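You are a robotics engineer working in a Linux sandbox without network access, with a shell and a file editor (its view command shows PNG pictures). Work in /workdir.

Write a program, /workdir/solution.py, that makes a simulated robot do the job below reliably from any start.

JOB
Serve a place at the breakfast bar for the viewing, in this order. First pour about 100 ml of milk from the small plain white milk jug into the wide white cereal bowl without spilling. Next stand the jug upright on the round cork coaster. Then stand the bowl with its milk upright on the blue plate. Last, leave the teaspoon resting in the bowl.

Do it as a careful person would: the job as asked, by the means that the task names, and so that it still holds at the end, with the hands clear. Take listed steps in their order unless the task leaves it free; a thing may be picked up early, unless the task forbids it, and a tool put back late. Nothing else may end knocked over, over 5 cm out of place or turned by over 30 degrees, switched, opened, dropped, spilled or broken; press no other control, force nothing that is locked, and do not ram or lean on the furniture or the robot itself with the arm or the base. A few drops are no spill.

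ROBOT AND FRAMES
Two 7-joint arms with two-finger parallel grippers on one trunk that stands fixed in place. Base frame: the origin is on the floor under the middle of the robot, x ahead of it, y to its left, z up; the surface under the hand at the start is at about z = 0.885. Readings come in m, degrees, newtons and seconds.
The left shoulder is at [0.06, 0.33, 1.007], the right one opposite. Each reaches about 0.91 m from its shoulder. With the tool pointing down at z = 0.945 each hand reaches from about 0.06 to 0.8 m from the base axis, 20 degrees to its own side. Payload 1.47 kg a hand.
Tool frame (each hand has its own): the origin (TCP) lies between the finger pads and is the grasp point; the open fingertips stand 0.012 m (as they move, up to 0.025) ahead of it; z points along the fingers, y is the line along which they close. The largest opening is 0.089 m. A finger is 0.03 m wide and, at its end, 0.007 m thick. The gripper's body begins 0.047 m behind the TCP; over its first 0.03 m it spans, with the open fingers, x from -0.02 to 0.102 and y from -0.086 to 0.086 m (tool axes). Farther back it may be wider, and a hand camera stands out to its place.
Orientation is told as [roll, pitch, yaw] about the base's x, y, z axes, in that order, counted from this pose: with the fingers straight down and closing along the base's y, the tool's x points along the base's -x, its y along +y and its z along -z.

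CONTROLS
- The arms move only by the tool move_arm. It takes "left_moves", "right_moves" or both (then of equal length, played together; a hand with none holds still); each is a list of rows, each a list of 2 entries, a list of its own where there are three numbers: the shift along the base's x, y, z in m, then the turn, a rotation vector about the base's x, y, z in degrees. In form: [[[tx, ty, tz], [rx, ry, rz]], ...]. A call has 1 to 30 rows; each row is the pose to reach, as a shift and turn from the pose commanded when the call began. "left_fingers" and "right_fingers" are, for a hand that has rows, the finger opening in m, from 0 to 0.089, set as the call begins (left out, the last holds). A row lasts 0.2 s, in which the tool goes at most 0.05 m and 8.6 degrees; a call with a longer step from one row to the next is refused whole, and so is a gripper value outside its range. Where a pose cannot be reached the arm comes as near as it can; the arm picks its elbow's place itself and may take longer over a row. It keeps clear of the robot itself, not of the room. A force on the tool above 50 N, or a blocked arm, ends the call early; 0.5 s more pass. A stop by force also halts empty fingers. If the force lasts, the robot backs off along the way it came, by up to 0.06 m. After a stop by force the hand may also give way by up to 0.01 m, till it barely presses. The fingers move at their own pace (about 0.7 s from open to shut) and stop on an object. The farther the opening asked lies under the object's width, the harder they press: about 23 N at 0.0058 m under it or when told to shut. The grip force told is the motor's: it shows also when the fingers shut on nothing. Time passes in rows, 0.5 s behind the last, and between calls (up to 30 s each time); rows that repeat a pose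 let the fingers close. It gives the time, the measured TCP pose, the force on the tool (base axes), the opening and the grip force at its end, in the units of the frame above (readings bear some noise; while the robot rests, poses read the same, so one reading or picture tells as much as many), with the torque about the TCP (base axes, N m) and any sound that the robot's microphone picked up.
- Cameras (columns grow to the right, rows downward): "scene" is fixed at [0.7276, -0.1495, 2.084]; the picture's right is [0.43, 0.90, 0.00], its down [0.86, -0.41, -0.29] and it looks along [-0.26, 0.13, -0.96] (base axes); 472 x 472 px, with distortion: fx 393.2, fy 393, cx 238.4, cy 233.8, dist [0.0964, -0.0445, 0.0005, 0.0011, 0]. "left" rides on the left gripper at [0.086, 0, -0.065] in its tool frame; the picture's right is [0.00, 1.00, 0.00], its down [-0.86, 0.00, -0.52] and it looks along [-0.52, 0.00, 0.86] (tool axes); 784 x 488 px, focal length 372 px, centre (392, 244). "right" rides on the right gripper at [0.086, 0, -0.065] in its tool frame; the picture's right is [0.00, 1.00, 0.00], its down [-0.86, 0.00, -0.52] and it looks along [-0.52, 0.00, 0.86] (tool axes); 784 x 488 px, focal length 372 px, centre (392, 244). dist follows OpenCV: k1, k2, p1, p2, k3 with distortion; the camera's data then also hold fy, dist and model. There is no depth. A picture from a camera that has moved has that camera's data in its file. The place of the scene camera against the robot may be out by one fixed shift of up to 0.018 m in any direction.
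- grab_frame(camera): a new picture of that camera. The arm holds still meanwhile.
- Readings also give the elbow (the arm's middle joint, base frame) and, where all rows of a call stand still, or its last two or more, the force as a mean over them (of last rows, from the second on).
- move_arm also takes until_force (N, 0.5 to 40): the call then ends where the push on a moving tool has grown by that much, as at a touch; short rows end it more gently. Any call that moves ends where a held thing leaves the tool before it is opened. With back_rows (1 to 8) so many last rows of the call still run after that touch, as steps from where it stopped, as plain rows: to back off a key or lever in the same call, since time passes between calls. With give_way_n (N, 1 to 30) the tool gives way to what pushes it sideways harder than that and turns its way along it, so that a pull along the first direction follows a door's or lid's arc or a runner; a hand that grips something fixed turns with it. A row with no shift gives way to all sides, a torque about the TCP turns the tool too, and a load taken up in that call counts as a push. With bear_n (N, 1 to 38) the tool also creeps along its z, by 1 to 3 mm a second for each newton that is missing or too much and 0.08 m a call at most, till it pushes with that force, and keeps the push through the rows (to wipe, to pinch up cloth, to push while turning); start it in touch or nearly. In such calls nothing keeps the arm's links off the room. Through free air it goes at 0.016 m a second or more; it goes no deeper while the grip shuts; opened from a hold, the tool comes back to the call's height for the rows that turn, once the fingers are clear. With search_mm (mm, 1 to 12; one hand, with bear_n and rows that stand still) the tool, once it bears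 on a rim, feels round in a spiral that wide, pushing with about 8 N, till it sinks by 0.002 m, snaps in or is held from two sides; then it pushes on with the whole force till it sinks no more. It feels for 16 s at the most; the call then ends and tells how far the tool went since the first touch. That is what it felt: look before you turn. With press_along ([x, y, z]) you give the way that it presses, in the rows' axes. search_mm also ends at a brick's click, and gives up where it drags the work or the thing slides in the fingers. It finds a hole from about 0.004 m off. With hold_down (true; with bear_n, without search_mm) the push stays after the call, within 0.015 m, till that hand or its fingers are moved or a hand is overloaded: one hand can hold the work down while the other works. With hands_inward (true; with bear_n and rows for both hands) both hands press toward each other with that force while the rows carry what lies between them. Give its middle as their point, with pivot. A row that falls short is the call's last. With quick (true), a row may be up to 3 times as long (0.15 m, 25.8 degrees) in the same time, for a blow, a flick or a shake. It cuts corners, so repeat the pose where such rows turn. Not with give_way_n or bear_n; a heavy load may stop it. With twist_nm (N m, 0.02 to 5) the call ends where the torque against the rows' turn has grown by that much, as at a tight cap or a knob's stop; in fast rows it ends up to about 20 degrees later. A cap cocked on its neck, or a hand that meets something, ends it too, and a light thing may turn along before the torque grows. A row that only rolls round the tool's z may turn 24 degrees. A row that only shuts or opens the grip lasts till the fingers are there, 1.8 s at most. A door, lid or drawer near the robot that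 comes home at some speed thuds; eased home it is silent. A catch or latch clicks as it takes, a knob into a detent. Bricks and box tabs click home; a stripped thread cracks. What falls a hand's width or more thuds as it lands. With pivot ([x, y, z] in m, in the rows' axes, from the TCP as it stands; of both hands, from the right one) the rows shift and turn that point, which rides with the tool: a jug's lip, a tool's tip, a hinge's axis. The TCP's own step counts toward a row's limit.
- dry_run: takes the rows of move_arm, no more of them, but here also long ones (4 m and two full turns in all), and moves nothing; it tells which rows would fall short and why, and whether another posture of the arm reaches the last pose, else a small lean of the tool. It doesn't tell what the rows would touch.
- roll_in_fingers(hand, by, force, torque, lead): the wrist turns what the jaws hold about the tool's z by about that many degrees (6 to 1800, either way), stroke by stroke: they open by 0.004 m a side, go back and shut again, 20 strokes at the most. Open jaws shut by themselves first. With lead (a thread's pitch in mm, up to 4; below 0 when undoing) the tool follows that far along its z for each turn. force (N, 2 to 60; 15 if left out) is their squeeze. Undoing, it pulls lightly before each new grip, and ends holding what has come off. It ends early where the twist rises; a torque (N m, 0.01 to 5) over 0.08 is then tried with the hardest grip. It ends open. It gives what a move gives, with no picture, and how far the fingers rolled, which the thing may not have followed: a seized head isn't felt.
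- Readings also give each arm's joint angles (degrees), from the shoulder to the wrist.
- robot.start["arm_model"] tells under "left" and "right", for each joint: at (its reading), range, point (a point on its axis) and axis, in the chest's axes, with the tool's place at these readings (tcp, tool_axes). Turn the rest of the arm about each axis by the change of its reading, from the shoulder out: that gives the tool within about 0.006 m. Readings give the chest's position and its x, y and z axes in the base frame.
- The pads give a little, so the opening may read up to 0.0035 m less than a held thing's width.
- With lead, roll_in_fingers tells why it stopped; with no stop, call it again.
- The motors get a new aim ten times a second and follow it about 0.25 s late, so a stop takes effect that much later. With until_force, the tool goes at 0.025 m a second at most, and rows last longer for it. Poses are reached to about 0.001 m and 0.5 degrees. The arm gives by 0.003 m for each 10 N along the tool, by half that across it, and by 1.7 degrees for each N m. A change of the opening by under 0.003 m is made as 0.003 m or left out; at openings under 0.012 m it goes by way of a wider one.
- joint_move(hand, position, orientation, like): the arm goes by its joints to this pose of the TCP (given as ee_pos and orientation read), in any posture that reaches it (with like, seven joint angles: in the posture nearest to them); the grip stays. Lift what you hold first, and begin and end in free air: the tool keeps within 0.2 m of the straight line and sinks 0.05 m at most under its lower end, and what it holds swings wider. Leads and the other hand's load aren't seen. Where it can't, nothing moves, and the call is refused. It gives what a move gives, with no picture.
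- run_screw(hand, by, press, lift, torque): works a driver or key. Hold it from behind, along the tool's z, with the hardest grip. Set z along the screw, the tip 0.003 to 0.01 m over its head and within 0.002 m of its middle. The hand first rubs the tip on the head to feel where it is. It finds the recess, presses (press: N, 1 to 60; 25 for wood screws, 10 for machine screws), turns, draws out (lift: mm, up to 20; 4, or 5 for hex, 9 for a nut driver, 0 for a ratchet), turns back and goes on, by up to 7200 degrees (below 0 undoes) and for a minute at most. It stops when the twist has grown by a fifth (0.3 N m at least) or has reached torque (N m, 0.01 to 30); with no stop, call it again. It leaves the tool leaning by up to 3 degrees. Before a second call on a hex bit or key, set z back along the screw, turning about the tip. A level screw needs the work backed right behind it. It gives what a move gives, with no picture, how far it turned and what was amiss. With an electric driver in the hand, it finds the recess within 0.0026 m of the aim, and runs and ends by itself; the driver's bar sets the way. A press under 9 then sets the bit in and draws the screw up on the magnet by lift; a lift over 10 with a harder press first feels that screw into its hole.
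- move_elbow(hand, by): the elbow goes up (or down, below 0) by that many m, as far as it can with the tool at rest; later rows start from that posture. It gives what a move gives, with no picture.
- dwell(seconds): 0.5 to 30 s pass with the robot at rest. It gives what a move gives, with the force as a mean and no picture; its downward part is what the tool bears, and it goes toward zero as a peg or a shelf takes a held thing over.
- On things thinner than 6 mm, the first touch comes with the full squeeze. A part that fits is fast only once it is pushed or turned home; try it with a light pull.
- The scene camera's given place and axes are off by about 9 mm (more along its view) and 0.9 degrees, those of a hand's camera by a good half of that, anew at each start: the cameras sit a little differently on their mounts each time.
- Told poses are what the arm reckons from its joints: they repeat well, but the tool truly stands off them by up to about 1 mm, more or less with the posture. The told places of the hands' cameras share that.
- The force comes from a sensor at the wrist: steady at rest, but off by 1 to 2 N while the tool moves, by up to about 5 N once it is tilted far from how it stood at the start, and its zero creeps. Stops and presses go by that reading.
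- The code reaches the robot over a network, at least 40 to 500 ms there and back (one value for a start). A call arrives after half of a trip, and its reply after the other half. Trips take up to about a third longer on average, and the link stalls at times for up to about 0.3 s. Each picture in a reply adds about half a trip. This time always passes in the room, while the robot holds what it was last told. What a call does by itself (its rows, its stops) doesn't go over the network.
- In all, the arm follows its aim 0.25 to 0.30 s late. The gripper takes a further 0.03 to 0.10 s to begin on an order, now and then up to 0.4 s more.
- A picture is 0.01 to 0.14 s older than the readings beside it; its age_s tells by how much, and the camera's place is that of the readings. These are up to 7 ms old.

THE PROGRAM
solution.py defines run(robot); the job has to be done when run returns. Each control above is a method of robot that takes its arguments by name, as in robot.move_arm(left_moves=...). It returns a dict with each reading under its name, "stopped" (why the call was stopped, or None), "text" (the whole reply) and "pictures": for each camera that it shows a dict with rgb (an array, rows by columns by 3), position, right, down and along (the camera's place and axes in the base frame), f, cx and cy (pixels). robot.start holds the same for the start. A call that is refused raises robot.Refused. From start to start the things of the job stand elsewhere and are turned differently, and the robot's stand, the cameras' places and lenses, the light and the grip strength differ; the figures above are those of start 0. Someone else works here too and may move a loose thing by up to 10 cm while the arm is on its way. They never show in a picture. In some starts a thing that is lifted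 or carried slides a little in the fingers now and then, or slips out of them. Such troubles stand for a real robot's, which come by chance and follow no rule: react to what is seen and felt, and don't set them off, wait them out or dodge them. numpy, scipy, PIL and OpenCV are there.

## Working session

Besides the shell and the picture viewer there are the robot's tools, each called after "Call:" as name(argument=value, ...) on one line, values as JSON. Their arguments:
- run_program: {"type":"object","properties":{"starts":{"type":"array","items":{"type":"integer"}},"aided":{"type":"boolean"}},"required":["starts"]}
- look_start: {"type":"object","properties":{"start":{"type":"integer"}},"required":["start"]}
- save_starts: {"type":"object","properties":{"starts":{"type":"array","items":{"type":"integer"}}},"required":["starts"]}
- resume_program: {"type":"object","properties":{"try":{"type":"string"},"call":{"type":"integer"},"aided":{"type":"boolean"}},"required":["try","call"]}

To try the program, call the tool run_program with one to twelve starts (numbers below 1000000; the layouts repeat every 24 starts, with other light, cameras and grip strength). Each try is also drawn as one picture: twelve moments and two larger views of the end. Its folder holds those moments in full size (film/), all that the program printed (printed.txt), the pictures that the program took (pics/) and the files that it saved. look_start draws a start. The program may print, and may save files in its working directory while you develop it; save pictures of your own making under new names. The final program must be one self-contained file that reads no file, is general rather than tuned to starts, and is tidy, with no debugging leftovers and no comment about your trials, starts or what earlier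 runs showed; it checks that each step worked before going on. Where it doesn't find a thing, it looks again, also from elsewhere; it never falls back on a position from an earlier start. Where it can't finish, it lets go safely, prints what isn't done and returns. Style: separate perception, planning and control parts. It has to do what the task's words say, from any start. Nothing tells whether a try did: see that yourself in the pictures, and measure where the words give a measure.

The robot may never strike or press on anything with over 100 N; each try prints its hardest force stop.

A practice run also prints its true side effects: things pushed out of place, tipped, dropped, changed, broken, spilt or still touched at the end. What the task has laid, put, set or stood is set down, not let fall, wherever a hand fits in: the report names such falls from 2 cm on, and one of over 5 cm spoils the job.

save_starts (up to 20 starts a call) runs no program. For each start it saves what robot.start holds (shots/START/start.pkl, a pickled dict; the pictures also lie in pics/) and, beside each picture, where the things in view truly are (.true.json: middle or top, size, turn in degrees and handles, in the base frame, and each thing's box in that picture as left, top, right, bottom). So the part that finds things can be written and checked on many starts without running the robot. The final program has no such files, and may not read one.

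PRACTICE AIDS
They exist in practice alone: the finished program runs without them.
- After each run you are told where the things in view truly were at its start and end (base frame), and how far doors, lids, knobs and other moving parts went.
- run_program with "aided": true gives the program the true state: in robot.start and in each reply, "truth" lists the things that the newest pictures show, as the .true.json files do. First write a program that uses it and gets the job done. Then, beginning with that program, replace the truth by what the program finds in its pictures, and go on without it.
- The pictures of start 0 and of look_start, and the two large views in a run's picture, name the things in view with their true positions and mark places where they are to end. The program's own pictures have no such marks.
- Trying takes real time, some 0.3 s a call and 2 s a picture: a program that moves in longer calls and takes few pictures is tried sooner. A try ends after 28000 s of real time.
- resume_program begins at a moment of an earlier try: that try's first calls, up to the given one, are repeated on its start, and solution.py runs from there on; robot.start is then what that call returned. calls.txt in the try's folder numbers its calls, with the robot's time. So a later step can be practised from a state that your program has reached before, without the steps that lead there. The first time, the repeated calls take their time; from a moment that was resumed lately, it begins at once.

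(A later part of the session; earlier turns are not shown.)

```bash
cd /workdir/dev; cat p5_control.py p6_job.py
```

```text
# =============================================================================
# Control
# =============================================================================

LOFT = 1.14  # height from which an empty hand swings freely
ROW_TIME, MOST_ROWS = 0.2, 30


class Setback(Exception):
    """Something went wrong that another attempt may mend."""


class OutOfSight(Setback):
    """A thing isn't near where it was last seen."""

    def __init__(self, name):
        super().__init__(f"the {name} isn't where it should be")
        self.name = name


class OutOfReach(Setback):
    """An arm can't take a pose."""

    def __init__(self, hand, pose):
        super().__init__(f"the {hand} arm can't reach {np.round(pose[:3, 3], 2)}")
        self.hand, self.pose = hand, pose


def eased(count):
    """Shares of a way, row by row, that start and end gently."""
    return (1 - np.cos(np.linspace(0, np.pi, count + 1)[1:])) / 2


class Arm:
    """One arm with its gripper and its camera."""

    def __init__(self, robot, hand):
        self.robot, self.hand = robot, hand
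        self.chain = Chain(robot.start, hand)
        self.reading = robot.start
        self.mount = Sighting(np.eye(4), 0.0)  # how the camera sits, and how surely that is known

    def read(self, name):
        return self.reading[f"{self.hand}_{name}"]

    @property
    def pose(self):
        rotation = Rotation.from_euler("xyz", self.read("orientation"), degrees=True)
        return pose_of(self.read("ee_pos"), rotation.as_matrix() @ TOOL_DOWN)

    @property
    def gap(self):
        return self.read("finger_gap")

    def rows(self, poses):
        now = self.pose
        turns = Rotation.from_matrix(poses[:, :3, :3] @ now[:3, :3].T).as_rotvec(degrees=True)
        return {f"{self.hand}_moves": np.stack([poses[:, :3, 3] - now[:3, 3], turns], 1).tolist()}

    def check_reach(self, poses):
        if "fall short" in self.robot.dry_run(**self.rows(poses))["text"]:
            raise OutOfReach(self.hand, poses[-1])

    def follow(self, poses, until_force=None):
        """Run through poses, one a row; tells whether the force asked for ended that early."""
        options = {"until_force": until_force} if until_force else {}
        self.reading = self.robot.move_arm(**self.rows(poses), **options)
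        stopped = self.reading["stopped"]
        if stopped and "as much as was asked" in stopped:
            return True
        if stopped:
            raise Setback(stopped)
        if np.linalg.norm(self.pose[:3, 3] - poses[-1, :3, 3]) > 0.008 or turned_by(self.pose, poses[-1]) > 4:
            raise OutOfReach(self.hand, poses[-1])
        return False

    def glide(self, *poses, speed=0.18, spin=35.0, until_force=None):
        """Go smoothly through poses; speed and spin are the peak rates a second."""
        way = self.chain.arc(self.pose, *poses)
        marks = way(np.linspace(0, 1, 17))
        length = np.linalg.norm(np.diff(marks[:, :3, 3], axis=0), axis=1).max() * 16
        angle = max(turned_by(a, b) for a, b in zip(marks, marks[1:])) * 16
        rows = max(3, np.pi / 2 * max(length / speed, angle / spin) / ROW_TIME)
        legs = int(np.ceil(rows / MOST_ROWS))
        if length > 0.1 or angle > 15:
            self.check_reach(marks[1:])
        shares = eased(int(np.ceil(rows / legs)))
        return any(self.follow(way((leg + shares) / legs), until_force) for leg in range(legs))

    def swing(self, goal):
        """Go by the joints to a pose in free air, and there take the arm's natural posture."""
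        like = np.degrees(self.chain.postures(goal[None])[0][0])
        orientation = Rotation.from_matrix(goal[:3, :3] @ TOOL_DOWN).as_euler("xyz", degrees=True)
        try:
            self.reading = self.robot.joint_move(hand=self.hand, position=goal[:3, 3].tolist(),
                                                 orientation=orientation.tolist(), like=like.tolist())
        except self.robot.Refused:
            self.glide(goal)
        else:
            if self.reading["stopped"]:
                raise Setback(self.reading["stopped"])

    def fingers(self, opening):
        if abs(opening - self.gap) > 0.002:
            self.reading = self.robot.move_arm(**{f"{self.hand}_moves": [[[0, 0, 0], [0, 0, 0]]] * 5,
                                                  f"{self.hand}_fingers": opening})

    def weight(self):
        """What the tool bears now, against a zero that creeps."""
        self.reading = self.robot.dwell(seconds=0.6)
        return -self.read("mean force")[2]

    def view(self):
        """A new view from the hand, the fingers left out of it."""
        picture = self.robot.grab_frame(camera=self.hand)["pictures"][self.hand]
        if self.gap > OPEN - 0.001:
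            self.mount = max(self.mount, calibrate_camera(View(picture), self.pose), key=lambda s: s.score)
        view = View(picture, self.mount.pose)
        for finger in finger_hulls(self.gap):
            view.hide(moved(self.pose, finger))
        return view


# =============================================================================
# The job
# =============================================================================

MILK = 100.0  # ml to pour
MILK_WEIGHT = 0.0101  # N a ml
LARGEST_TIP = 90.0  # ml to pour between two looks
CENTRED = 0.024  # how far from the middle of its base a thing may stand
LIFTING_SPEED, CARRYING_SPEED = 0.04, 0.12
ATTEMPTS = 6

Kind = namedtuple("Kind", "name outline grips")
JUG = Kind("jug", JUG_OUTLINE, jug_grips())
BOWL = Kind("bowl", BOWL_OUTLINE, bowl_grips())
SPOON = Kind("spoon", SPOON_OUTLINE, spoon_grips())


class Server:
    """Does the job step by step, with a look before and after each."""

    def __init__(self, robot):
        self.robot = robot
        self.arms = {hand: Arm(robot, hand) for hand in ("left", "right")}
        self.planner = Planner({hand: arm.chain for hand, arm in self.arms.items()})
        self.layout = None
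        self.side_steps = itertools.cycle((0.0, 0.15, -0.15))  # each survey looks from other places
        self.parked = set()
        self.load, self.hold = None, None  # the kind of thing in a hand, and how it is held
        self.entry = None  # the grip with which the fingers came to it
        self.filling = JUG_HOLDS[0]  # the most milk that the jug can have held at first
        self.poured = 0.0

    @property
    def holder(self):
        return self.arms[self.hold.hand]

    @property
    def load_pose(self):
        return self.holder.pose @ inv(self.hold.grip)

    # --- Moving an empty hand ---

    def rise(self, arm):
        if arm.pose[2, 3] < LOFT - 0.01:
            arm.glide(self.planner.raised(arm.hand, arm.pose, LOFT), speed=0.22)

    def park(self, arm):
        if arm.hand not in self.parked:
            self.rise(arm)
            arm.swing(parking_pose(arm.chain))
            self.parked.add(arm.hand)

    def travel(self, arm, goal):
        """Bring an empty, open hand to a pose from above, the other arm out of its way."""
        for other in self.arms.values():
            if other is not arm:
                self.park(other)
        self.parked.discard(arm.hand)
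        self.rise(arm)
        arm.fingers(OPEN)
        if goal[2, 3] < LOFT - 0.01:
            arm.swing(self.planner.raised(arm.hand, goal, LOFT))
            arm.glide(goal, speed=0.22)
        else:
            arm.swing(goal)

    # --- Looking ---

    def survey(self, names=tuple(FINDERS)):
        """Find things, and whatever else is on the bar; from more places while one is missing."""
        views = []
        for side_step in itertools.islice(self.side_steps, 3):
            for arm in self.arms.values():
                for pose in survey_poses(arm.chain, side_step):
                    self.travel(arm, pose)
                    views.append(arm.view())
            found = find_all(views, names)
            if len(found) < len(names):
                self.park(self.arms["right"])
                scene = View(self.robot.grab_frame(camera="scene")["pictures"]["scene"])
                found.update(find_all([scene], [name for name in names if name not in found]))
            if len(found) == len(names):
                poses = {**(self.layout.poses if self.layout else {}), **found}
                self.layout = Layout(poses, *map_bar(views, poses))
                return
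        raise Setback("can't find the " + " and the ".join(name for name in names if name not in found))

    def look(self, arm):
        """A view from a hand, with what it holds left out; notes how the jug sits in the fingers."""
        view = arm.view()
        if self.load is JUG:
            pose = find_held_jug(view, self.load_pose, arm.pose)
            if pose is not None:
                self.hold = self.hold._replace(grip=inv(pose) @ arm.pose)
        if self.load:
            view.hide(moved(self.load_pose, HULLS[self.load.name]))
        return view

    def look_from_above(self, arm, name):
        """A view of a thing's last place from high over it."""
        if self.load:
            arm.glide(self.planner.raised(arm.hand, arm.pose, arm.pose[2, 3] + 0.08), speed=LIFTING_SPEED)
        else:
            self.travel(arm, self.planner.overlook(arm.hand, self.layout.poses[name], LOFT))
        return self.look(arm)

    def spot(self, view, name):
        """Note where a view shows a thing near its last place; tells whether it does."""
        pose = find_near(view, name, self.layout.poses[name])
        if pose is not None:
            self.layout.poses[name] = pose
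        return pose is not None

    def locate(self, arm, name):
        """Find a thing from where the hand is, or else from higher up; tells whether it had stayed."""
        last = self.layout.poses[name]
        if self.spot(self.look(arm), name):
            return is_near(self.layout.poses[name], last)
        if self.spot(self.look_from_above(arm, name), name):
            return False
        raise OutOfSight(name)

    def rests_on(self, arm, name, base):
        """Whether a thing that the hand has let go of stands on the middle of its base."""
        poses, view = self.layout.poses, self.look(arm)
        if not self.spot(view, name):
            view = self.look_from_above(arm, name)
            if not self.spot(view, name):
                raise OutOfSight(name)
        view.hide(moved(poses[name], HULLS[name]), margin=2)
        self.spot(view, base)
        return apart(poses[name], poses[base]) < CENTRED

    # --- Taking, carrying and setting down ---

    def has_load(self):
        return self.holder.gap > self.hold.style.gaps[0]

    def feel_load(self):
        if not self.has_load():
            raise Setback(f"the {self.load.name} isn't in the fingers")

    def close_in(self, arm, kind, hold):
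        """Feel the last of the way to a grasp; draws back and gives False if the thing has shifted."""
        pose = self.layout.poses[kind.name]
        grasp = pose @ hold.grip
        arm.fingers(hold.style.opening)
        arm.glide(grasp @ shift(z=0.005 - NEAR_LOOK))
        for back in (NEAR_LOOK / 2, -0.006 if kind is SPOON else 0.0):  # beside the spoon, feel for the bar
            touched = arm.glide(grasp @ shift(z=-back), until_force=3.0)
            blocked = touched and np.linalg.norm((arm.pose - grasp)[:3, 3]) > 0.008
            if blocked or find_close_up(arm.view(), kind.outline, pose) is None:
                self.planner.shun(arm.hand, grasp, 2)
                arm.glide(shift(z=-0.004) @ grasp @ shift(z=-NEAR_LOOK), speed=LIFTING_SPEED)
                return False
        if touched:
            arm.glide(shift(z=0.0025) @ arm.pose)
        return True

    def pick(self, kind, hold):
        """Take a thing up; False if it stands otherwise than the hold was chosen for."""
        arm, poses = self.arms[hold.hand], self.layout.poses
        self.travel(arm, poses[kind.name] @ hold.grip @ shift(z=-FAR_LOOK))
        if not self.locate(arm, kind.name):
            return False
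        arm.glide(poses[kind.name] @ hold.grip @ shift(z=-NEAR_LOOK))
        if not (self.locate(arm, kind.name) and self.close_in(arm, kind, hold)):
            return False
        grip = inv(poses[kind.name]) @ arm.pose
        arm.fingers(0.0)
        self.load, self.hold, self.entry = kind, hold._replace(grip=grip), hold.grip
        if not hold.style.gaps[0] < arm.gap < hold.style.gaps[1]:
            self.let_go(poses[kind.name])
            return False
        arm.glide(shift(z=LIFT) @ arm.pose, speed=LIFTING_SPEED)
        self.feel_load()
        return True

    def take(self, kind, aim_for):
        """Get a thing into a hand that can do what it is wanted for; gives the poses for that."""
        for _ in range(2 * ATTEMPTS):
            aim = aim_for(self.layout)
            handling = self.planner.handling(kind, self.layout, aim, self.hold)
            if handling is None:
                raise Setback(f"no way to handle the {kind.name}")
            if self.load or self.pick(kind, handling.hold):
                if handling.stopover is None:
                    return aim.goals[handling.goal]
                self.stand_at(handling.stopover)
        raise Setback(f"can't get hold of the {kind.name}")

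    def carry(self, goal):
        """Bring the load to a pose: level, gently, and nowhere higher than it has to be."""
        arm, end = self.holder, goal @ self.hold.grip
        if apart(arm.pose, end) > 0.02 or turned_by(arm.pose, end) > 15:
            way = self.planner.low_way(self.load.name, self.layout, self.hold, arm.pose, end)
            arm.glide(*way, speed=CARRYING_SPEED)
        elif not np.allclose(end, arm.pose, atol=0.001):
            arm.glide(end, speed=LIFTING_SPEED)
        self.feel_load()

    def carry_to_view(self, goal, name, height=0.0):
        """Bring the jug, turned as it will be at a goal, to where the hand's camera sees a thing."""
        point = self.layout.poses[name][:3, 3] + (0, 0, height)
        self.carry(viewing(goal @ self.hold.grip, point) @ inv(self.hold.grip))

    def set_down(self, goal, force=3.0):
        """Lower the load from just over a pose until it stands, then let go and draw back."""
        arm = self.holder
        end = goal @ self.hold.grip
        for _ in range(4):  # a touch that comes early has to be felt twice
            before = arm.pose
            if not arm.glide(shift(z=-0.015) @ end, until_force=force):
                arm.glide(shift(z=LIFT) @ end)
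                raise Setback(f"nothing bears the {self.load.name}")
            if min(arm.pose[2, 3] - end[2, 3], before[2, 3] - arm.pose[2, 3]) < 0.004:
                break
        if self.hold.style is BY_HANDLE:
            goal = self.unhook(goal)
        self.let_go(goal)

    def stand_at(self, pose):
        self.carry(shift(z=LIFT) @ pose)
        if self.load is JUG:
            self.look(self.holder)
            self.carry(shift(z=LIFT) @ pose)
        self.set_down(pose)

    def unhook(self, pose):
        """Draw the finger out of the standing jug's handle; gives the jug's pose."""
        arm = self.holder
        arm.fingers(BY_HANDLE.opening)
        for lower in (0.003, 0.005, 0.001):
            arm.glide(pose @ self.entry, speed=LIFTING_SPEED)
            seen = find_close_up(arm.view(), JUG_OUTLINE, pose)
            pose = pose if seen is None else seen
            arm.glide(pose @ self.entry, speed=LIFTING_SPEED)
            arm.glide(shift(z=-lower) @ pose @ self.entry @ shift(z=-0.03), speed=LIFTING_SPEED)
            if find_close_up(arm.view(), JUG_OUTLINE, pose) is not None:
                break
        return pose

    def let_go(self, pose):
        """Open the fingers and draw back from the load, which is taken to lie at a pose."""
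        arm = self.holder
        arm.fingers(self.hold.style.opening)
        self.layout.poses[self.load.name] = pose
        self.load = self.hold = None
        arm.glide(arm.pose @ shift(z=-NEAR_LOOK), speed=0.1)
        arm.fingers(OPEN)
        arm.glide(self.planner.raised(arm.hand, arm.pose @ shift(z=-0.03), arm.pose[2, 3] + 0.06))

    def level_load(self):
        """Turn the load upright where it is."""
        pose = self.load_pose
        if tilt_of(pose) > 5:
            self.holder.glide(upright(pose, pose[2, 3] + 0.01) @ self.hold.grip)

    def put_aside(self):
        """Stand the load on the nearest bare place that its arm reaches."""
        self.level_load()
        pose = self.planner.resting_place(self.load.name, self.layout, self.hold, self.holder.pose)
        if pose is None:
            raise Setback(f"no place to put the {self.load.name} down")
        self.stand_at(pose)

    # --- The steps ---

    def tip(self, heading, start, end, rate):
        """Tilt the jug about its lip, over the bowl, at a mean rate a second."""
        count = int(np.clip(abs(end - start) / rate / ROW_TIME, 6, MOST_ROWS))
        poses = np.array([pouring(self.layout.poses["bowl"], heading, start + (end - start) * share)
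                          for share in eased(count)]) @ self.hold.grip
        if end > start:
            self.holder.check_reach(poses)
        self.holder.follow(poses)
        self.feel_load()

    def pour_down_to(self, heading, rest):
        """Tip the jug till it holds no more than a rest, and back; gives the ml by which it grew lighter."""
        brim, tilt = tilt_for(self.filling - self.poured), tilt_for(rest)
        self.carry(pouring(self.layout.poses["bowl"], heading, 0))
        before = self.holder.weight()
        self.tip(heading, 0, brim, 18)
        self.tip(heading, brim, tilt, 6)
        self.robot.dwell(seconds=2.0)
        self.tip(heading, tilt, 0, 18)
        return (before - self.holder.weight()) / MILK_WEIGHT

    def fill_bowl(self, start):
        """Tip the jug further each time and measure in between; False if the bowl has shifted."""
        rest = min(self.filling + 25, JUG_HOLDS[0]) - self.poured  # each grip holds the jug a little otherwise
        while True:
            self.carry_to_view(start, "bowl", 0.03)
            last, view = self.layout.poses["bowl"], self.look(self.holder)
            if not self.spot(view, "bowl"):
                self.locate(self.holder, "bowl")
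                return False
            self.poured = milk_in(view, self.layout.poses["bowl"]) or self.poured
            if self.poured > MILK - (15 if rest <= JUG_HOLDS[-1] else 7):
                return True
            if not is_near(self.layout.poses["bowl"], last):
                return False
            if rest <= JUG_HOLDS[-1]:
                raise Setback(f"the jug gives no more than {self.poured:.0f} ml")
            self.filling = rest + self.poured
            rest -= min(MILK - self.poured, LARGEST_TIP)
            self.poured += max(self.pour_down_to(heading_of(start), rest), 0)

    def pour(self):
        if not any(self.fill_bowl(self.take(JUG, aim_to_pour)[0]) for _ in range(ATTEMPTS)):
            raise Setback(f"the bowl holds {self.poured:.0f} ml")

    def stand_on(self, kind, base, aim_for):
        """Stand a thing on the middle of a base."""
        for _ in range(ATTEMPTS):
            goal, above = self.take(kind, aim_for)
            arm, planned = self.holder, self.layout.poses[base]
            if kind is JUG:
                self.carry_to_view(above, base)
            else:
                self.carry(above)
            if self.locate(arm, base):
                self.stand_at(shift(*(self.layout.poses[base] - planned)[:2, 3]) @ goal)
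                if self.rests_on(arm, kind.name, base):
                    return
        raise Setback(f"the {kind.name} isn't on the {base}")

    def stand_jug(self):
        self.stand_on(JUG, "coaster", aim_at_coaster)

    def stand_bowl(self):
        self.stand_on(BOWL, "plate", aim_at_plate)

    def leave_spoon(self):
        for _ in range(ATTEMPTS):
            resting, above = self.take(SPOON, aim_into_bowl)
            arm, planned = self.holder, self.layout.poses["bowl"]
            self.carry(above)
            if not self.locate(arm, "bowl"):
                continue
            resting = shift(*(self.layout.poses["bowl"] - planned)[:2, 3]) @ resting
            arm.glide(shift(z=0.04) @ resting @ self.hold.grip)
            self.feel_load()
            self.set_down(resting, force=1.5)
            view = self.look_from_above(arm, "bowl")
            if self.spot(view, "bowl") and streak_in(view, self.layout.poses["bowl"]) > 0.1:
                return
            raise OutOfSight("spoon")
        raise Setback("the bowl doesn't stay in its place")

    def withdraw(self):
        """Put down what is still held, and take both hands clear."""
        if self.load:
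            self.put_aside()
        for arm in self.arms.values():
            self.park(arm)

    # --- Setbacks ---

    def recover(self, setback):
        """Come to a state from which a step can begin anew."""
        if isinstance(setback, OutOfReach):
            self.planner.shun(setback.hand, setback.pose, 10)
        if self.load:
            self.holder.weight()
            if self.has_load():
                self.level_load()
            else:
                self.let_go(upright(self.load_pose, BAR))
        if isinstance(setback, OutOfSight):
            if self.load:
                self.put_aside()
            self.survey([setback.name])

    def attempt(self, step):
        """Try a step until it has worked; tells whether it has."""
        setback = None
        for _ in range(ATTEMPTS):
            try:
                if setback:
                    self.recover(setback)
                step()
                return True
            except (Setback, self.robot.Refused) as error:
                setback = error
                print(f"Setback: {error}")
        return False


def run(robot):
    server = Server(robot)
    steps = [("find the things on the bar", server.survey),
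             ("pour the milk into the bowl", server.pour),
             ("stand the jug on the coaster", server.stand_jug),
             ("stand the bowl on the plate", server.stand_bowl),
             ("leave the spoon in the bowl", server.leave_spoon)]
    while steps and server.attempt(steps[0][1]):
        steps.pop(0)
    if not server.attempt(server.withdraw):
        print("Not done: take the hands clear")
    for text, _ in steps:
        print(f"Not done: {text}")
    if not steps:
        print(f"Done, with about {server.poured:.0f} ml of milk in the bowl")
```

```bash
cd /workdir/dev; cat w_dev.py ds.py mos.py
```

```text
# ---- development wrapper ----
import pickle as _pk, time as _time
np.set_printoptions(precision=4, suppress=True, linewidth=170)
_NAMES = {"jug": "milk jug", "bowl": "cereal bowl", "coaster": "coaster", "plate": "side plate", "spoon": "teaspoon"}
_S = {"truth": {}, "n": 0, "log": [], "clock": 0, "calls": 0}
_run = run
import builtins as _b
_DETAIL = []
def print(*a, **k):
    line = " ".join(str(x) for x in a); _DETAIL.append(line)
    if line.startswith(("Setback", "Not done", "Done", "clock")): _b.print(line[:200])


class _Proxy:
    def __init__(s, r):
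        s._r = r; s.start = r.start; s.Refused = r.Refused
    def __getattr__(s, k):
        f = getattr(s._r, k)
        def g(**a):
            _S["calls"] += 1
            try:
                r = f(**a)
            except s.Refused as e:
                print("   REFUSED", k, str(e)[:300]); raise
            _S["clock"] = r.get("clock", _S["clock"])
            if k == "grab_frame":
                _S["n"] += 1
                _S["truth"] = {t["name"]: t for t in r.get("truth", []) if "size" in t}
            if k == "dry_run" and "fall short" in r["text"]:
                print("   DRY", r["text"][:400])
            if r.get("stopped") and "as much as was asked" not in r["stopped"]:
                print("   STOPPED", r["stopped"][:300])
            for l in r["text"].split("\n"):
                if "sound" in l or "heard" in l: print("   ", _S["clock"], l[:200])
            return r
        return g


def _true_pose(name, t):
    if name == "jug":
        return standing(t["centre"], t["foot_top_z"][0], t["yaw"] + 180) @ shift(0.0175)
    return standing(t["centre"], BAR if name in ("plate", "coaster") else t["foot_top_z"][0], t["yaw"] if name == "spoon" else 0)


_vinit = View.__init__
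def _v(self, picture, correction=np.eye(4)):
    _vinit(self, picture, correction); self.n = _S["n"]; self.truth = _S["truth"]; self.corr = correction
View.__init__ = _v


def _rec(kind, view, *args, out=None):
    _S["log"].append(dict(kind=kind, n=view.n, corr=view.corr, clear=cv2.imencode(".png", view.clear)[1], args=args, truth=view.truth, out=out))


def _fmt(p):
    return f"({p[0,3]:.4f},{p[1,3]:.4f},{p[2,3]:.3f}) h{heading_of(p):.0f}"


def _wrap_finder(name, F):
    def g(view, last, half):
        t = view.truth.get(_NAMES[name]); T = _true_pose(name, t) if t else None
        if USE_TRUTH:
            r = Sighting(T, 1.0) if t and np.abs(T[:2, 3] - last[:2, 3]).max() < half else Sighting(None, 0.0)
        else:
            r = F.find(view, last, half)
        _rec(name, view, np.array(last), half, out=tuple(r))
        ok = r.score > (F.nearby if half < 0.5 else F.anywhere)
        if half < 0.5 or ok:
            print(f"   [{_S['calls']}] pic{view.n} {name}:", "" if ok else "MISS", f"{_fmt(r.pose)} s{r.score:.2f} d{apart(r.pose,last)*1000:.0f}" if r.pose is not None else None,
                  f"err {((r.pose-T)[:3,3]*1000).round(1)} {wrapped(heading_of(r.pose)-heading_of(T)):.0f}" if r.pose is not None and t and not USE_TRUTH else "")
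            if half < 0.5 and (not ok or apart(r.pose, last) > 0.02): _NOTES.append(f"{name}@{view.n}:" + (f"moved{apart(r.pose,last)*1000:.0f}" if ok else f"miss{r.score:.2f}"))
        return r
    return F._replace(find=g)


_NOTES = []
for _k in FINDERS:
    FINDERS[_k] = _wrap_finder(_k, FINDERS[_k])

def _scored(f0, *a):
    global fit_outline
    g0 = fit_outline; box_ = []
    def f(*a): box_.append(g0(*a)); return box_[-1]
    fit_outline = f
    r = f0(*a); fit_outline = g0
    return r, max(b.score for b in box_)
_sa = find_close_up
def find_close_up(view, shape, pose):
    name = {id(JUG_OUTLINE): "jug", id(BOWL_OUTLINE): "bowl", id(SPOON_OUTLINE): "spoon"}[id(shape)]
    r, sc = _scored(_sa, view, shape, pose); t = view.truth.get(_NAMES[name]); T = _true_pose(name, t) if t else None
    _rec("close", view, name, pose, out=(r, sc))
    print(f"   [{_S['calls']}] pic{view.n} close {name} {sc:.2f}", f"d{apart(r,pose)*1000:.1f}" if r is not None else "MISS",
          f"true-exp {((inv(pose)@T)[:3,3]*1000).round(1)} {wrapped(heading_of(T)-heading_of(pose)):.0f} tilt {t['tilt']}" if t else "")
    if sc < 0.55: _NOTES.append(f"close-{name}@{view.n}:{sc:.2f}")
    if USE_TRUTH and t: return T if apart(T, pose) < 0.006 else None
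    return r
_fh = find_held_jug
def find_held_jug(view, last, tool):
    r, sc = _scored(_fh, view, last, tool); t = view.truth.get("milk jug")
    _rec("held", view, last, tool, out=(r, sc))
    d = Rotation.from_matrix((inv(last) @ r)[:3, :3]).as_rotvec(degrees=True) if r is not None else None
    print(f"   [{_S['calls']}] pic{view.n} in hand s{sc:.2f}", "MISS" if r is None else f"turn {d.round(0)} tilt {tilt_of(r):.0f}", f"true {t['tilt']}" if t else "")
    if r is None or np.linalg.norm(d) > 4: _NOTES.append(f"held@{view.n}:" + (f"miss{sc:.2f}" if r is None else f"turn{np.linalg.norm(d):.0f}"))
    return None if USE_TRUTH else r
_edge = milk_edge
def milk_edge(view, bowl):
    _S["edge"] = _edge(view, bowl); return _S["edge"]
_milk = milk_in
def milk_in(view, bowl):
    v = _milk(view, bowl); _rec("milk", view, bowl, out=v); print(f"   pic{view.n} MILK {v}", np.array(_S["edge"])); _NOTES.append(f"ml{v or 0:.0f}/{_S['edge'][1]:.2f}"); return v
_feel = Server.feel_load
def _fl(self):
    g = _S.get("gap"); _feel(self); _S["gap"] = (self.load.name, self.holder.gap)
    if g and g[0] == self.load.name and abs(g[1] - self.holder.gap) > 0.0005:
        print(f"   [{_S['calls']}] GAP {g} -> {self.holder.gap}"); _NOTES.append(f"gap-{g[0]}{g[1]*1000:.1f}>{self.holder.gap*1000:.1f}")
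Server.feel_load = _fl
_look = Server.look
def _lk(self, arm):
    v = _look(self, arm)
    t = self.load and v.truth.get(_NAMES[self.load.name])
    if t: print(f"   pic{v.n} held {self.load.name} tilt {t['tilt']}/{tilt_of(self.load_pose):.0f} off {((_true_pose(self.load.name, t) - self.load_pose)[:3,3]*1000).round(0)} gap {arm.gap}")
    return v
Server.look = _lk
_sp = streak_in
def streak_in(view, bowl):
    r = _sp(view, bowl); _rec("inbowl", view, bowl, out=r); print(f"   pic{view.n} spoon in bowl", r); _NOTES.append(f"streak{r:.2f}"); return r
_pdt = Server.pour_down_to
def _pd(self, heading, rest):
    r = _pdt(self, heading, rest); print(f"   [{_S['calls']}] TIP to rest {rest:.0f} weighed {r:.0f}"); _NOTES.append(f"w{r:.0f}"); return r
Server.pour_down_to = _pd
_map = map_bar
def map_bar(views, poses):
    r = _map(views, poses); _S["log"].append(dict(kind="map", ns=[v.n for v in views], poses=dict(poses))); print("   map", len(r[0]), len(r[1])); return r

_handling = Planner.handling
def _h(self, kind, layout, aim, held=None):
    p = _handling(self, kind, layout, aim, held)
    if p:
        z = p.hold.grip[:3, 2]
        print(f"[{_S['calls']}] t={_S['clock']:.0f} PLAN {kind.name} {p.hold.hand} pitch {-np.degrees(np.arcsin(z[2])):.0f} skew {bearing(z):.0f}",
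              "stop " + _fmt(p.stopover) if p.stopover is not None else "goal " + _fmt(aim.goals[p.goal][0]))
    return p
Planner.handling = _h

_fingers = Arm.fingers
def _f(self, opening):
    _S.pop("gap", None)
    if opening == 0: _S["w0"] = self.weight() if WEIGH else 0
    _fingers(self, opening)
    if opening == 0: print(f"   [{_S['calls']}] shut gap {self.gap:.4f} force {self.read('finger_force')} F {self.read('force')} z {self.pose[2,3]:.4f}")
Arm.fingers = _f
_pick = Server.pick
def _p(self, kind, hold):
    r = _pick(self, kind, hold)
    if r and WEIGH: print(f"   WEIGHT up {kind.name} {self.holder.weight() - _S['w0']:.2f} gap {self.holder.gap}")
    return r
Server.pick = _p
_sd = Server.set_down
def _s(self, goal, force=3.0):
    arm = self.holder; name = self.load.name; w = arm.weight() if WEIGH else 0; _S["end"] = goal @ self.hold.grip; _S["w1"] = w
    _sd(self, goal, force)
Server.set_down = _s
_lg = Server.let_go
def _l(self, pose):
    arm = self.holder; kind = self.load
    if "end" in _S: print(f"   [{_S['calls']}] release {kind.name} dz {(arm.pose[2,3]-_S['end'][2,3])*1000:.1f} gap {arm.gap}")
    if WEIGH and "end" in _S:
        arm.fingers(self.hold.style.opening); print(f"   WEIGHT down {kind.name} {_S['w1'] - arm.weight():.2f}")
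    _S.pop("end", None); _lg(self, pose)
Server.let_go = _l
_carry = Planner.low_way
def _c(self, name, layout, hold, start, goal):
    w = _carry(self, name, layout, hold, start, goal); P = (np.array(w) @ inv(hold.grip))[:, :3, 3]
    print(f"   [{_S['calls']}] way {np.linalg.norm(np.diff(P,axis=0),axis=1).sum():.2f}/{apart(start,goal):.2f} foot mm", ((P[::3,2]-BAR)*1000).round().astype(int)); return w
Planner.low_way = _c


def _dump(self):
    self.take(BOWL, aim_at_plate); arm = self.holder
    arm.glide(shift(z=0.09) @ arm.pose); P = self.load_pose; g = self.hold.grip; a = bearing(g[:3, 3])
    best = None
    for sign in (1, -1):
        poses = [P @ turn("z", a) @ shift(0, 0, 0.05) @ turn("x", sign * t) @ shift(0, 0, -0.05) @ turn("z", -a) @ g for t in np.linspace(0, 85, 31)[1:]]
        try:
            arm.check_reach(np.array(poses)); back = arm.pose
            arm.follow(np.array(poses)); self.robot.dwell(seconds=6); arm.follow(np.array(poses[::-1])); break
        except Setback as e: print("Setback", e)
    raise SystemExit
if DUMP: Server.stand_bowl = _dump


def run(robot):
    t0 = _time.process_time()
    try:
        if SURVEY_ONLY: Server(_Proxy(robot)).survey()
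        else: _run(_Proxy(robot))
    except SystemExit: pass
    finally:
        _pk.dump(_S["log"], open("log.pkl", "wb"))
        _b.print(" ".join(_NOTES)[:700])
        print(f"clock {_S['clock']} calls {_S['calls']} pics {_S['n']} cpu {_time.process_time()-t0:.0f}")
        open("detail.txt", "w").write("\n".join(_DETAIL) + "\n")
import glob,pickle,os,sys,time,json
import numpy as np,cv2
from util import loadpic
NAMES = {"jug": "milk jug", "bowl": "cereal bowl", "coaster": "coaster", "plate": "side plate", "spoon": "teaspoon"}
def load_core():
    g={}
    exec(''.join(open(f'/workdir/dev/{p}.py').read() for p in ['p0_head','p1_view','p2_find','p3_plan','p4_plan']),g); return g
globals().update(load_core())
np.set_printoptions(precision=4,suppress=True,linewidth=170)
def pics(run):
    return [x for x in sorted(glob.glob(run+'/pics/*.png'),key=lambda p:int(os.path.basename(p).split('_')[0])) if '/000_' not in x]
def entries(pattern='*',kinds=None):
    for run in sorted(glob.glob('/workdir/runs/'+pattern)):
        if not os.path.exists(run+'/log.pkl'): continue
        P=pics(run)
        for e in pickle.load(open(run+'/log.pkl','rb')):
            if kinds and e['kind'] not in kinds: continue
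            e['run']=run; e['name']=os.path.basename(run)
            if 'n' in e:
                if e['n']>len(P): continue
                e['file']=P[e['n']-1]
            yield e
def view_of(e):
    v=View(loadpic(e['file']),e['corr']); v.clear=cv2.imdecode(e['clear'],0); v.file=e['file']; return v
def true_pose(name,t):
    if name == "jug":
        return standing(t["centre"], t["foot_top_z"][0], t["yaw"] + 180) @ shift(0.0175)
    return standing(t["centre"], BAR if name in ("plate", "coaster") else t["foot_top_z"][0], t["yaw"] if name == "spoon" else 0)
def draw(v,items,file=None):
    im=cv2.cvtColor(loadpic(v.file)['rgb'],cv2.COLOR_RGB2BGR).copy()
    im[v.clear==0]=im[v.clear==0]//2+np.array([40,0,0],np.uint8)
    for pts,col in items:
        for p in v.pixels(pts): cv2.circle(im,(int(round(p[0]*8)),int(round(p[1]*8))),8,col,-1,cv2.LINE_AA,3)
    return im
def sheet(ims,out,cols=3,scale=0.65):
    ims=[cv2.resize(i,None,fx=scale,fy=scale,interpolation=cv2.INTER_AREA) for i in ims]
    h=max(i.shape[0] for i in ims); w=max(i.shape[1] for i in ims)
    S=np.zeros((h*((len(ims)+cols-1)//cols),w*cols,3),np.uint8)
    for k,i in enumerate(ims):
        if i.ndim==2: i=cv2.cvtColor(i,cv2.COLOR_GRAY2BGR)
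        S[k//cols*h:k//cols*h+i.shape[0],k%cols*w:k%cols*w+i.shape[1]]=i
    cv2.imwrite('/workdir/pics/'+out,S)
def crop(v,c,half,pts=(),size=240,stretch=True,text=''):
    im=cv2.cvtColor(loadpic(v.file)['rgb'],cv2.COLOR_RGB2BGR)
    p=v.pixels(c); r=half/v.grain(c); k=size/2/r
    M=np.array([[k,0,size/2-k*p[0]],[0,k,size/2-k*p[1]]]); o=cv2.warpAffine(im,M,(size,size),flags=cv2.INTER_CUBIC)
    if stretch:
        m=cv2.warpAffine(v.clear,M,(size,size))>0; lo,hi=np.percentile(o[m],[10,99]) if m.any() else (0,255); o=np.clip((o-lo*.9)*255/(hi-lo*.9),0,255).astype(np.uint8).copy()
    for P,col in pts:
        for q in (v.pixels(P) if P.shape[1]==3 else P)@M[:,:2].T+M[:,2]: cv2.circle(o,tuple(np.round(q).astype(int)),0,col,-1)
    cv2.putText(o,text,(2,12),0,.42,(0,0,255),1)
    return o

def last_of(e,name,noise=0.002):
    if len(e['args'])==2: return e['args']
    c,half,foot=e['args']; t=e['truth'].get(NAMES[name]); rng=np.random.default_rng(e['n'])
    h=heading_of(true_pose(name,t))+rng.normal()*2 if t and half<.5 else 0
    return standing(c+rng.normal(size=2)*noise*(half<.5),foot,h),half
import sys,glob
from PIL import Image,ImageDraw
def mos(files,out,cols=3,scale=0.65):
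    ims=[Image.open(f).convert('RGB') for f in files]
    w,h=int(784*scale),int(488*scale)
    im=Image.new('RGB',(w*cols,h*((len(ims)+cols-1)//cols)))
    for i,(x,f) in enumerate(zip(ims,files)):
        x.thumbnail((w,h)); ImageDraw.Draw(x).text((3,3),f.split('/')[-1],fill=(255,0,0)); im.paste(x,((i%cols)*w,(i//cols)*h))
    im.save(out)
if __name__=='__main__':
    mos(sys.argv[4:],'/workdir/pics/'+sys.argv[1],int(sys.argv[2]),float(sys.argv[3]))
```

Call:
run_program(starts=[0,1,2], aided=true)

```text
start 0: the program ran to its end; ended at 321 s after 155 calls; force stops 0; side effects: none; picture: runs/026_start0/film.png
truly, at the start (base frame, m): milk jug middle [0.768, -0.227, 0.935], turned -141.0 degrees; cereal bowl middle [0.538, -0.346, 0.919], turned 100.0 degrees; coaster middle [0.861, 0.002, 0.888], turned -7.0 degrees; side plate middle [0.45, 0.065, 0.903], turned -90.0 degrees; teaspoon middle [0.469, 0.489, 0.892], turned 156.0 degrees; dinner plate middle [0.45, 0.065, 0.899], turned -90.0 degrees; round place mat middle [0.45, 0.065, 0.886], turned -90.0 degrees
truly, at the end (base frame, m): milk jug middle [0.848, -0.011, 0.941], turned -97.0 degrees; cereal bowl middle [0.45, 0.066, 0.932], turned 145.0 degrees; coaster middle [0.865, 0.001, 0.888], turned -7.0 degrees; side plate middle [0.45, 0.065, 0.903], turned -90.0 degrees; teaspoon middle [0.477, 0.051, 0.945], turned 149.0 degrees
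Done, with about 102 ml of milk in the bowl
gap-jug15.6>14.8 held@9:turn10 ml0/0.08 w47 held@10:turn16 ml29/0.46 w89 held@11:turn19 ml83/0.47 w29 held@12:turn23 ml102/0.48 gap-jug13.7>12.9 held@13:miss0.53 gap-jug12.9>12.1 held@14:turn29 close-jug@15:0.09 close-jug@16:0.03 close-jug@17:0.08 close-jug@18:0.05 close-jug@19:0.04 close-jug@20:0.03 streak0.43
clock 320.6 calls 155 pics 33 cpu 22

start 1: the program ran to its end; ended at 306 s after 143 calls; force stops 0; side effects: none; picture: runs/026_start1/film.png
truly, at the start (base frame, m): milk jug middle [0.828, 0.052, 0.935], turned 163.0 degrees; cereal bowl middle [0.493, -0.233, 0.919], turned -105.0 degrees; coaster middle [0.698, -0.133, 0.888], turned 100.0 degrees; side plate middle [0.35, 0.165, 0.903], turned -90.0 degrees; teaspoon middle [0.209, 0.582, 0.892], turned 75.0 degrees; dinner plate middle [0.35, 0.165, 0.899], turned -90.0 degrees; round place mat middle [0.35, 0.165, 0.886], turned -90.0 degrees
truly, at the end (base frame, m): milk jug middle [0.697, -0.113, 0.941], turned 87.0 degrees; cereal bowl middle [0.349, 0.166, 0.932], turned -59.0 degrees; coaster middle [0.698, -0.133, 0.888], turned 100.0 degrees; side plate middle [0.35, 0.165, 0.903], turned -90.0 degrees; teaspoon middle [0.375, 0.182, 0.946], turned -152.0 degrees
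truly, parts that move: tap lever turns from 0 (shut) to 50 (open) degrees: 0 at the start, 0 to 0 on the way, 0 at the end
Setback: the right arm can't reach [0.53 0.03 1.04]
Setback: the right arm can't reach [ 0.73 -0.07  0.98]
Done, with about 100 ml of milk in the bowl
ml0/0.13 gap-jug16.0>15.5 w43 ml28/0.51 w86 ml100/0.51 held@13:turn4 held@14:turn4 streak0.27
clock 306.1 calls 143 pics 29 cpu 25

start 2: the program ran to its end; ended at 309 s after 162 calls; force stops 0; side effects: none; picture: runs/026_start2/film.png
truly, at the start (base frame, m): milk jug middle [0.683, 0.126, 0.935], turned -163.0 degrees; cereal bowl middle [0.568, -0.252, 0.919], turned -43.0 degrees; coaster middle [0.921, -0.199, 0.888], turned -8.0 degrees; side plate middle [0.4, 0.065, 0.903], turned -90.0 degrees; teaspoon middle [0.382, 0.368, 0.892], turned 86.0 degrees; dinner plate middle [0.4, 0.065, 0.899], turned -90.0 degrees; round place mat middle [0.4, 0.065, 0.886], turned -90.0 degrees
truly, at the end (base frame, m): milk jug middle [0.905, -0.186, 0.941], turned 125.0 degrees; cereal bowl middle [0.402, 0.064, 0.932], turned 1.0 degrees; coaster middle [0.922, -0.2, 0.888], turned -7.0 degrees; side plate middle [0.4, 0.065, 0.903], turned -90.0 degrees; teaspoon middle [0.417, 0.036, 0.945], turned 145.0 degrees
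truly, parts that move: tap lever turns from 0 (shut) to 50 (open) degrees: 0 at the start, 0 to 0 on the way, 0 at the end
Done, with about 102 ml of milk in the bowl
held@9:turn10 ml0/0.13 w73 held@10:turn10 ml48/0.44 w67 held@11:turn19 ml102/0.48 held@12:turn20 held@13:turn19 close-bowl@24:0.52 close-spoon@29:-0.04 spoon@30:moved94 streak0.43
clock 308.4 calls 162 pics 36 cpu 30
```

```bash
cd /workdir/runs; cat 026_start0/detail.txt; ls 026_start0/pics | head -80
```

```text
   [10] pic1 jug:  (0.7816,-0.2160,0.885) h39 s1.00 d409 
   [10] pic2 jug:  (0.7816,-0.2160,0.885) h39 s1.00 d409 
   [10] pic3 jug:  (0.7816,-0.2160,0.885) h39 s1.00 d409 
   [10] pic4 jug:  (0.7816,-0.2160,0.885) h39 s1.00 d409 
   [10] pic1 bowl:  (0.5380,-0.3460,0.885) h0 s1.00 d500 
   [10] pic2 bowl:  (0.5380,-0.3460,0.885) h0 s1.00 d500 
   [10] pic3 bowl:  (0.5380,-0.3460,0.885) h0 s1.00 d500 
   [10] pic4 bowl:  (0.5380,-0.3460,0.885) h0 s1.00 d500 
   [10] pic1 coaster:  (0.8610,0.0020,0.885) h0 s1.00 d300 
   [10] pic2 coaster:  (0.8610,0.0020,0.885) h0 s1.00 d300 
   [10] pic3 coaster:  (0.8610,0.0020,0.885) h0 s1.00 d300 
   [10] pic4 coaster:  (0.8610,0.0020,0.885) h0 s1.00 d300 
   [10] pic1 plate:  (0.4500,0.0650,0.885) h0 s1.00 d172 
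   [10] pic2 plate:  (0.4500,0.0650,0.885) h0 s1.00 d172 
   [10] pic3 plate:  (0.4500,0.0650,0.885) h0 s1.00 d172 
   [10] pic4 plate:  (0.4500,0.0650,0.885) h0 s1.00 d172 
   [10] pic1 spoon:  (0.4690,0.4890,0.885) h156 s1.00 d363 
   [10] pic2 spoon:  (0.4690,0.4890,0.885) h156 s1.00 d363 
   [10] pic3 spoon:  (0.4690,0.4890,0.885) h156 s1.00 d363 
   [10] pic4 spoon:  (0.4690,0.4890,0.885) h156 s1.00 d363 
   map 75 445
[10] t=22 PLAN jug right pitch 18 skew -90 goal (0.4549,-0.3683,0.978) h15
   [14] pic5 jug:  (0.7816,-0.2160,0.885) h39 s1.00 d0 
   [16] pic6 jug:  (0.7816,-0.2160,0.885) h39 s1.00 d0 
   [20] pic7 close jug 0.90 d2.2 true-exp [0. 0. 0.] 0 tilt 0
   [22] pic8 close jug 0.93 d2.1 true-exp [0. 0. 0.] 0 tilt 0
   [23] shut gap 0.0164 force 22.8 F [0.6, 0.5, 1.9] z 0.9488
   [24] way 0.28/0.26 foot mm [21 20 20 20 20 20 28 49 67 81 91 95]
   [26] GAP ('jug', 0.0156) -> 0.0148
   [27] pic9 in hand s0.89 turn [7. 7. 2.] tilt 10 true 9
   pic9 held jug tilt 9/0 off [ -3.   3. -15.] gap 0.0148
   [27] pic9 bowl:  (0.5380,-0.3460,0.885) h0 s1.00 d0 
   pic9 MILK None [0.0458 0.082 ]
   [27] way 0.45/0.25 foot mm [95 28 20 20 20 20 20 27 50 77 88 93]
   [38] TIP to rest 125 weighed 47
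   [38] way 0.45/0.25 foot mm [93 88 67 42 20 20 20 20 20 20 47 95]
   [42] pic10 in hand s0.91 turn [13.  7. -3.] tilt 15 true 14
   pic10 held jug tilt 14/0 off [ -3.  -1. -19.] gap 0.0144
   [42] pic10 bowl:  (0.5380,-0.3460,0.885) h0 s1.00 d0 
   pic10 MILK 29.083333333333346 [0.0165 0.4603]
   [42] way 0.45/0.25 foot mm [96 28 20 20 20 20 20 27 50 77 88 93]
   [53] TIP to rest 54 weighed 89
   [53] way 0.45/0.25 foot mm [93 88 67 42 20 20 20 20 20 20 47 95]
   [57] pic11 in hand s0.90 turn [15. 10. -3.] tilt 18 true 18
   pic11 held jug tilt 18/0 off [ -4.  -2. -24.] gap 0.014
   [57] pic11 bowl:  (0.5380,-0.3460,0.885) h0 s1.00 d0 
   pic11 MILK 82.80000000000008 [0.0263 0.4659]
   [57] way 0.45/0.25 foot mm [95 28 20 20 20 20 20 27 50 77 88 93]
   [68] TIP to rest 37 weighed 29
   [68] way 0.45/0.25 foot mm [93 88 67 42 20 20 20 20 20 20 47 95]
   [72] pic12 in hand s0.90 turn [18. 14. -3.] tilt 23 true 22
   pic12 held jug tilt 22/0 off [ -5.  -3. -29.] gap 0.0137
   [72] pic12 bowl:  (0.5380,-0.3460,0.885) h0 s1.00 d0 
   pic12 MILK 101.75000000000011 [0.029  0.4771]
[72] t=168 PLAN jug right pitch 18 skew -90 goal (0.8610,0.0020,0.891) h75
   [72] way 0.35/0.26 foot mm [95 53 23 23 23 23 23 43 61 76 89 95]
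   [74] GAP ('jug', 0.0137) -> 0.0129
   [75] pic13 in hand s0.53 MISS true 25
   pic13 held jug tilt 25/0 off [ -2.  -4. -33.] gap 0.0129
   [75] pic13 coaster:  (0.8610,0.0020,0.885) h0 s1.00 d0 
   [75] way 0.27/0.24 foot mm [95 56 22 20 26 26 26 26 26 26 26 26]
   [77] GAP ('jug', 0.0129) -> 0.0121
   [78] pic14 in hand s0.83 turn [19. 21.  2.] tilt 28 true 28
   pic14 held jug tilt 28/1 off [ -4.  -3. -35.] gap 0.0121
   [83] pic15 close jug 0.09 MISS true-exp [ 1.4 11.6  0. ] 8 tilt 0
   [86] pic16 close jug 0.03 MISS true-exp [ 1.4 11.6  0. ] 8 tilt 0
   [88] pic17 close jug 0.08 MISS true-exp [ 1.4 11.6  0. ] 8 tilt 0
   [91] pic18 close jug 0.05 MISS true-exp [ 1.4 11.6  0. ] 8 tilt 0
   [93] pic19 close jug 0.04 MISS true-exp [ 1.4 11.6  0. ] 8 tilt 0
   [96] pic20 close jug 0.03 MISS true-exp [ 1.4 11.6  0. ] 8 tilt 0
   [96] release jug dz 8.3 gap 0.0296
   [100] pic21 jug:  (0.8501,0.0064,0.891) h83 s1.00 d12 
   [100] pic21 coaster:  (0.8650,0.0010,0.885) h0 s1.00 d4 
[100] t=212 PLAN bowl right pitch 70 skew -60 goal (0.4500,0.0650,0.898) h45
   [104] pic22 bowl:  (0.5380,-0.3460,0.885) h0 s1.00 d0 
   [106] pic23 bowl:  (0.5380,-0.3460,0.885) h0 s1.00 d0 
   [110] pic24 close bowl 0.58 d2.1 true-exp [0. 0. 0.] 0 tilt 0
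   [112] pic25 close bowl 0.56 d1.7 true-exp [0. 0. 0.] 0 tilt 0
   [113] shut gap 0.0129 force 22.8 F [-0.1, 0.5, 0.1] z 0.9463
   [114] way 0.45/0.39 foot mm [20 20 20 20 35 48 48 48 48 48 48 33]
   pic26 held bowl tilt 1/0 off [-1.  1. -2.] gap 0.0129
   [117] pic26 plate:  (0.4500,0.0650,0.885) h0 s1.00 d0 
   [119] release bowl dz -0.3 gap 0.0129
   [124] pic27 bowl:  (0.4500,0.0660,0.898) h0 s1.00 d1 
   [124] pic27 plate:  (0.4500,0.0650,0.885) h0 s1.00 d0 
[124] t=258 PLAN spoon left pitch 90 skew 180 goal (0.4814,0.0479,0.942) h150
   [129] pic28 spoon:  (0.4690,0.4890,0.885) h156 s1.00 d0 
   [131] pic29 spoon:  (0.4690,0.4890,0.885) h156 s1.00 d0 
   [135] pic30 close spoon 0.79 d2.3 true-exp [0. 0. 0.] 0 tilt 0
   [137] pic31 close spoon 0.76 d0.2 true-exp [0. 0. 0.] 0 tilt 0
   [139] shut gap 0.0082 force 23.3 F [0.0, -0.1, -0.1] z 0.9121
   [140] way 0.48/0.44 foot mm [ 20  20  20  20  20  34  74 101 101 101 113 131]
   pic32 held spoon tilt 0/0 off [ 1.  0. -1.] gap 0.0082
   [144] pic32 bowl:  (0.4500,0.0660,0.898) h0 s1.00 d0 
   [147] release spoon dz -4.7 gap 0.0082
   [154] pic33 bowl:  (0.4500,0.0660,0.898) h0 s1.00 d0 
   pic33 spoon in bowl 0.43187886
Done, with about 102 ml of milk in the bowl
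clock 320.6 calls 155 pics 33 cpu 22
000_left.json
000_left.png
000_right.json
000_right.png
000_scene.json
000_scene.png
004_left.json
004_left.png
006_left.json
006_left.png
010_right.json
010_right.png
013_right.json
013_right.png
018_right.json
018_right.png
021_right.json
021_right.png
026_right.json
026_right.png
028_right.json
028_right.png
035_right.json
035_right.png
055_right.json
055_right.png
076_right.json
076_right.png
095_right.json
095_right.png
098_right.json
098_right.png
102_right.json
102_right.png
108_right.json
108_right.png
111_right.json
111_right.png
113_right.json
113_right.png
117_right.json
117_right.png
119_right.json
119_right.png
122_right.json
122_right.png
127_right.json
127_right.png
132_right.json
132_right.png
134_right.json
134_right.png
138_right.json
138_right.png
141_right.json
141_right.png
146_right.json
146_right.png
154_right.json
154_right.png
160_left.json
160_left.png
162_left.json
162_left.png
167_left.json
167_left.png
169_left.json
169_left.png
177_left.json
177_left.png
188_left.json
188_left.png
```

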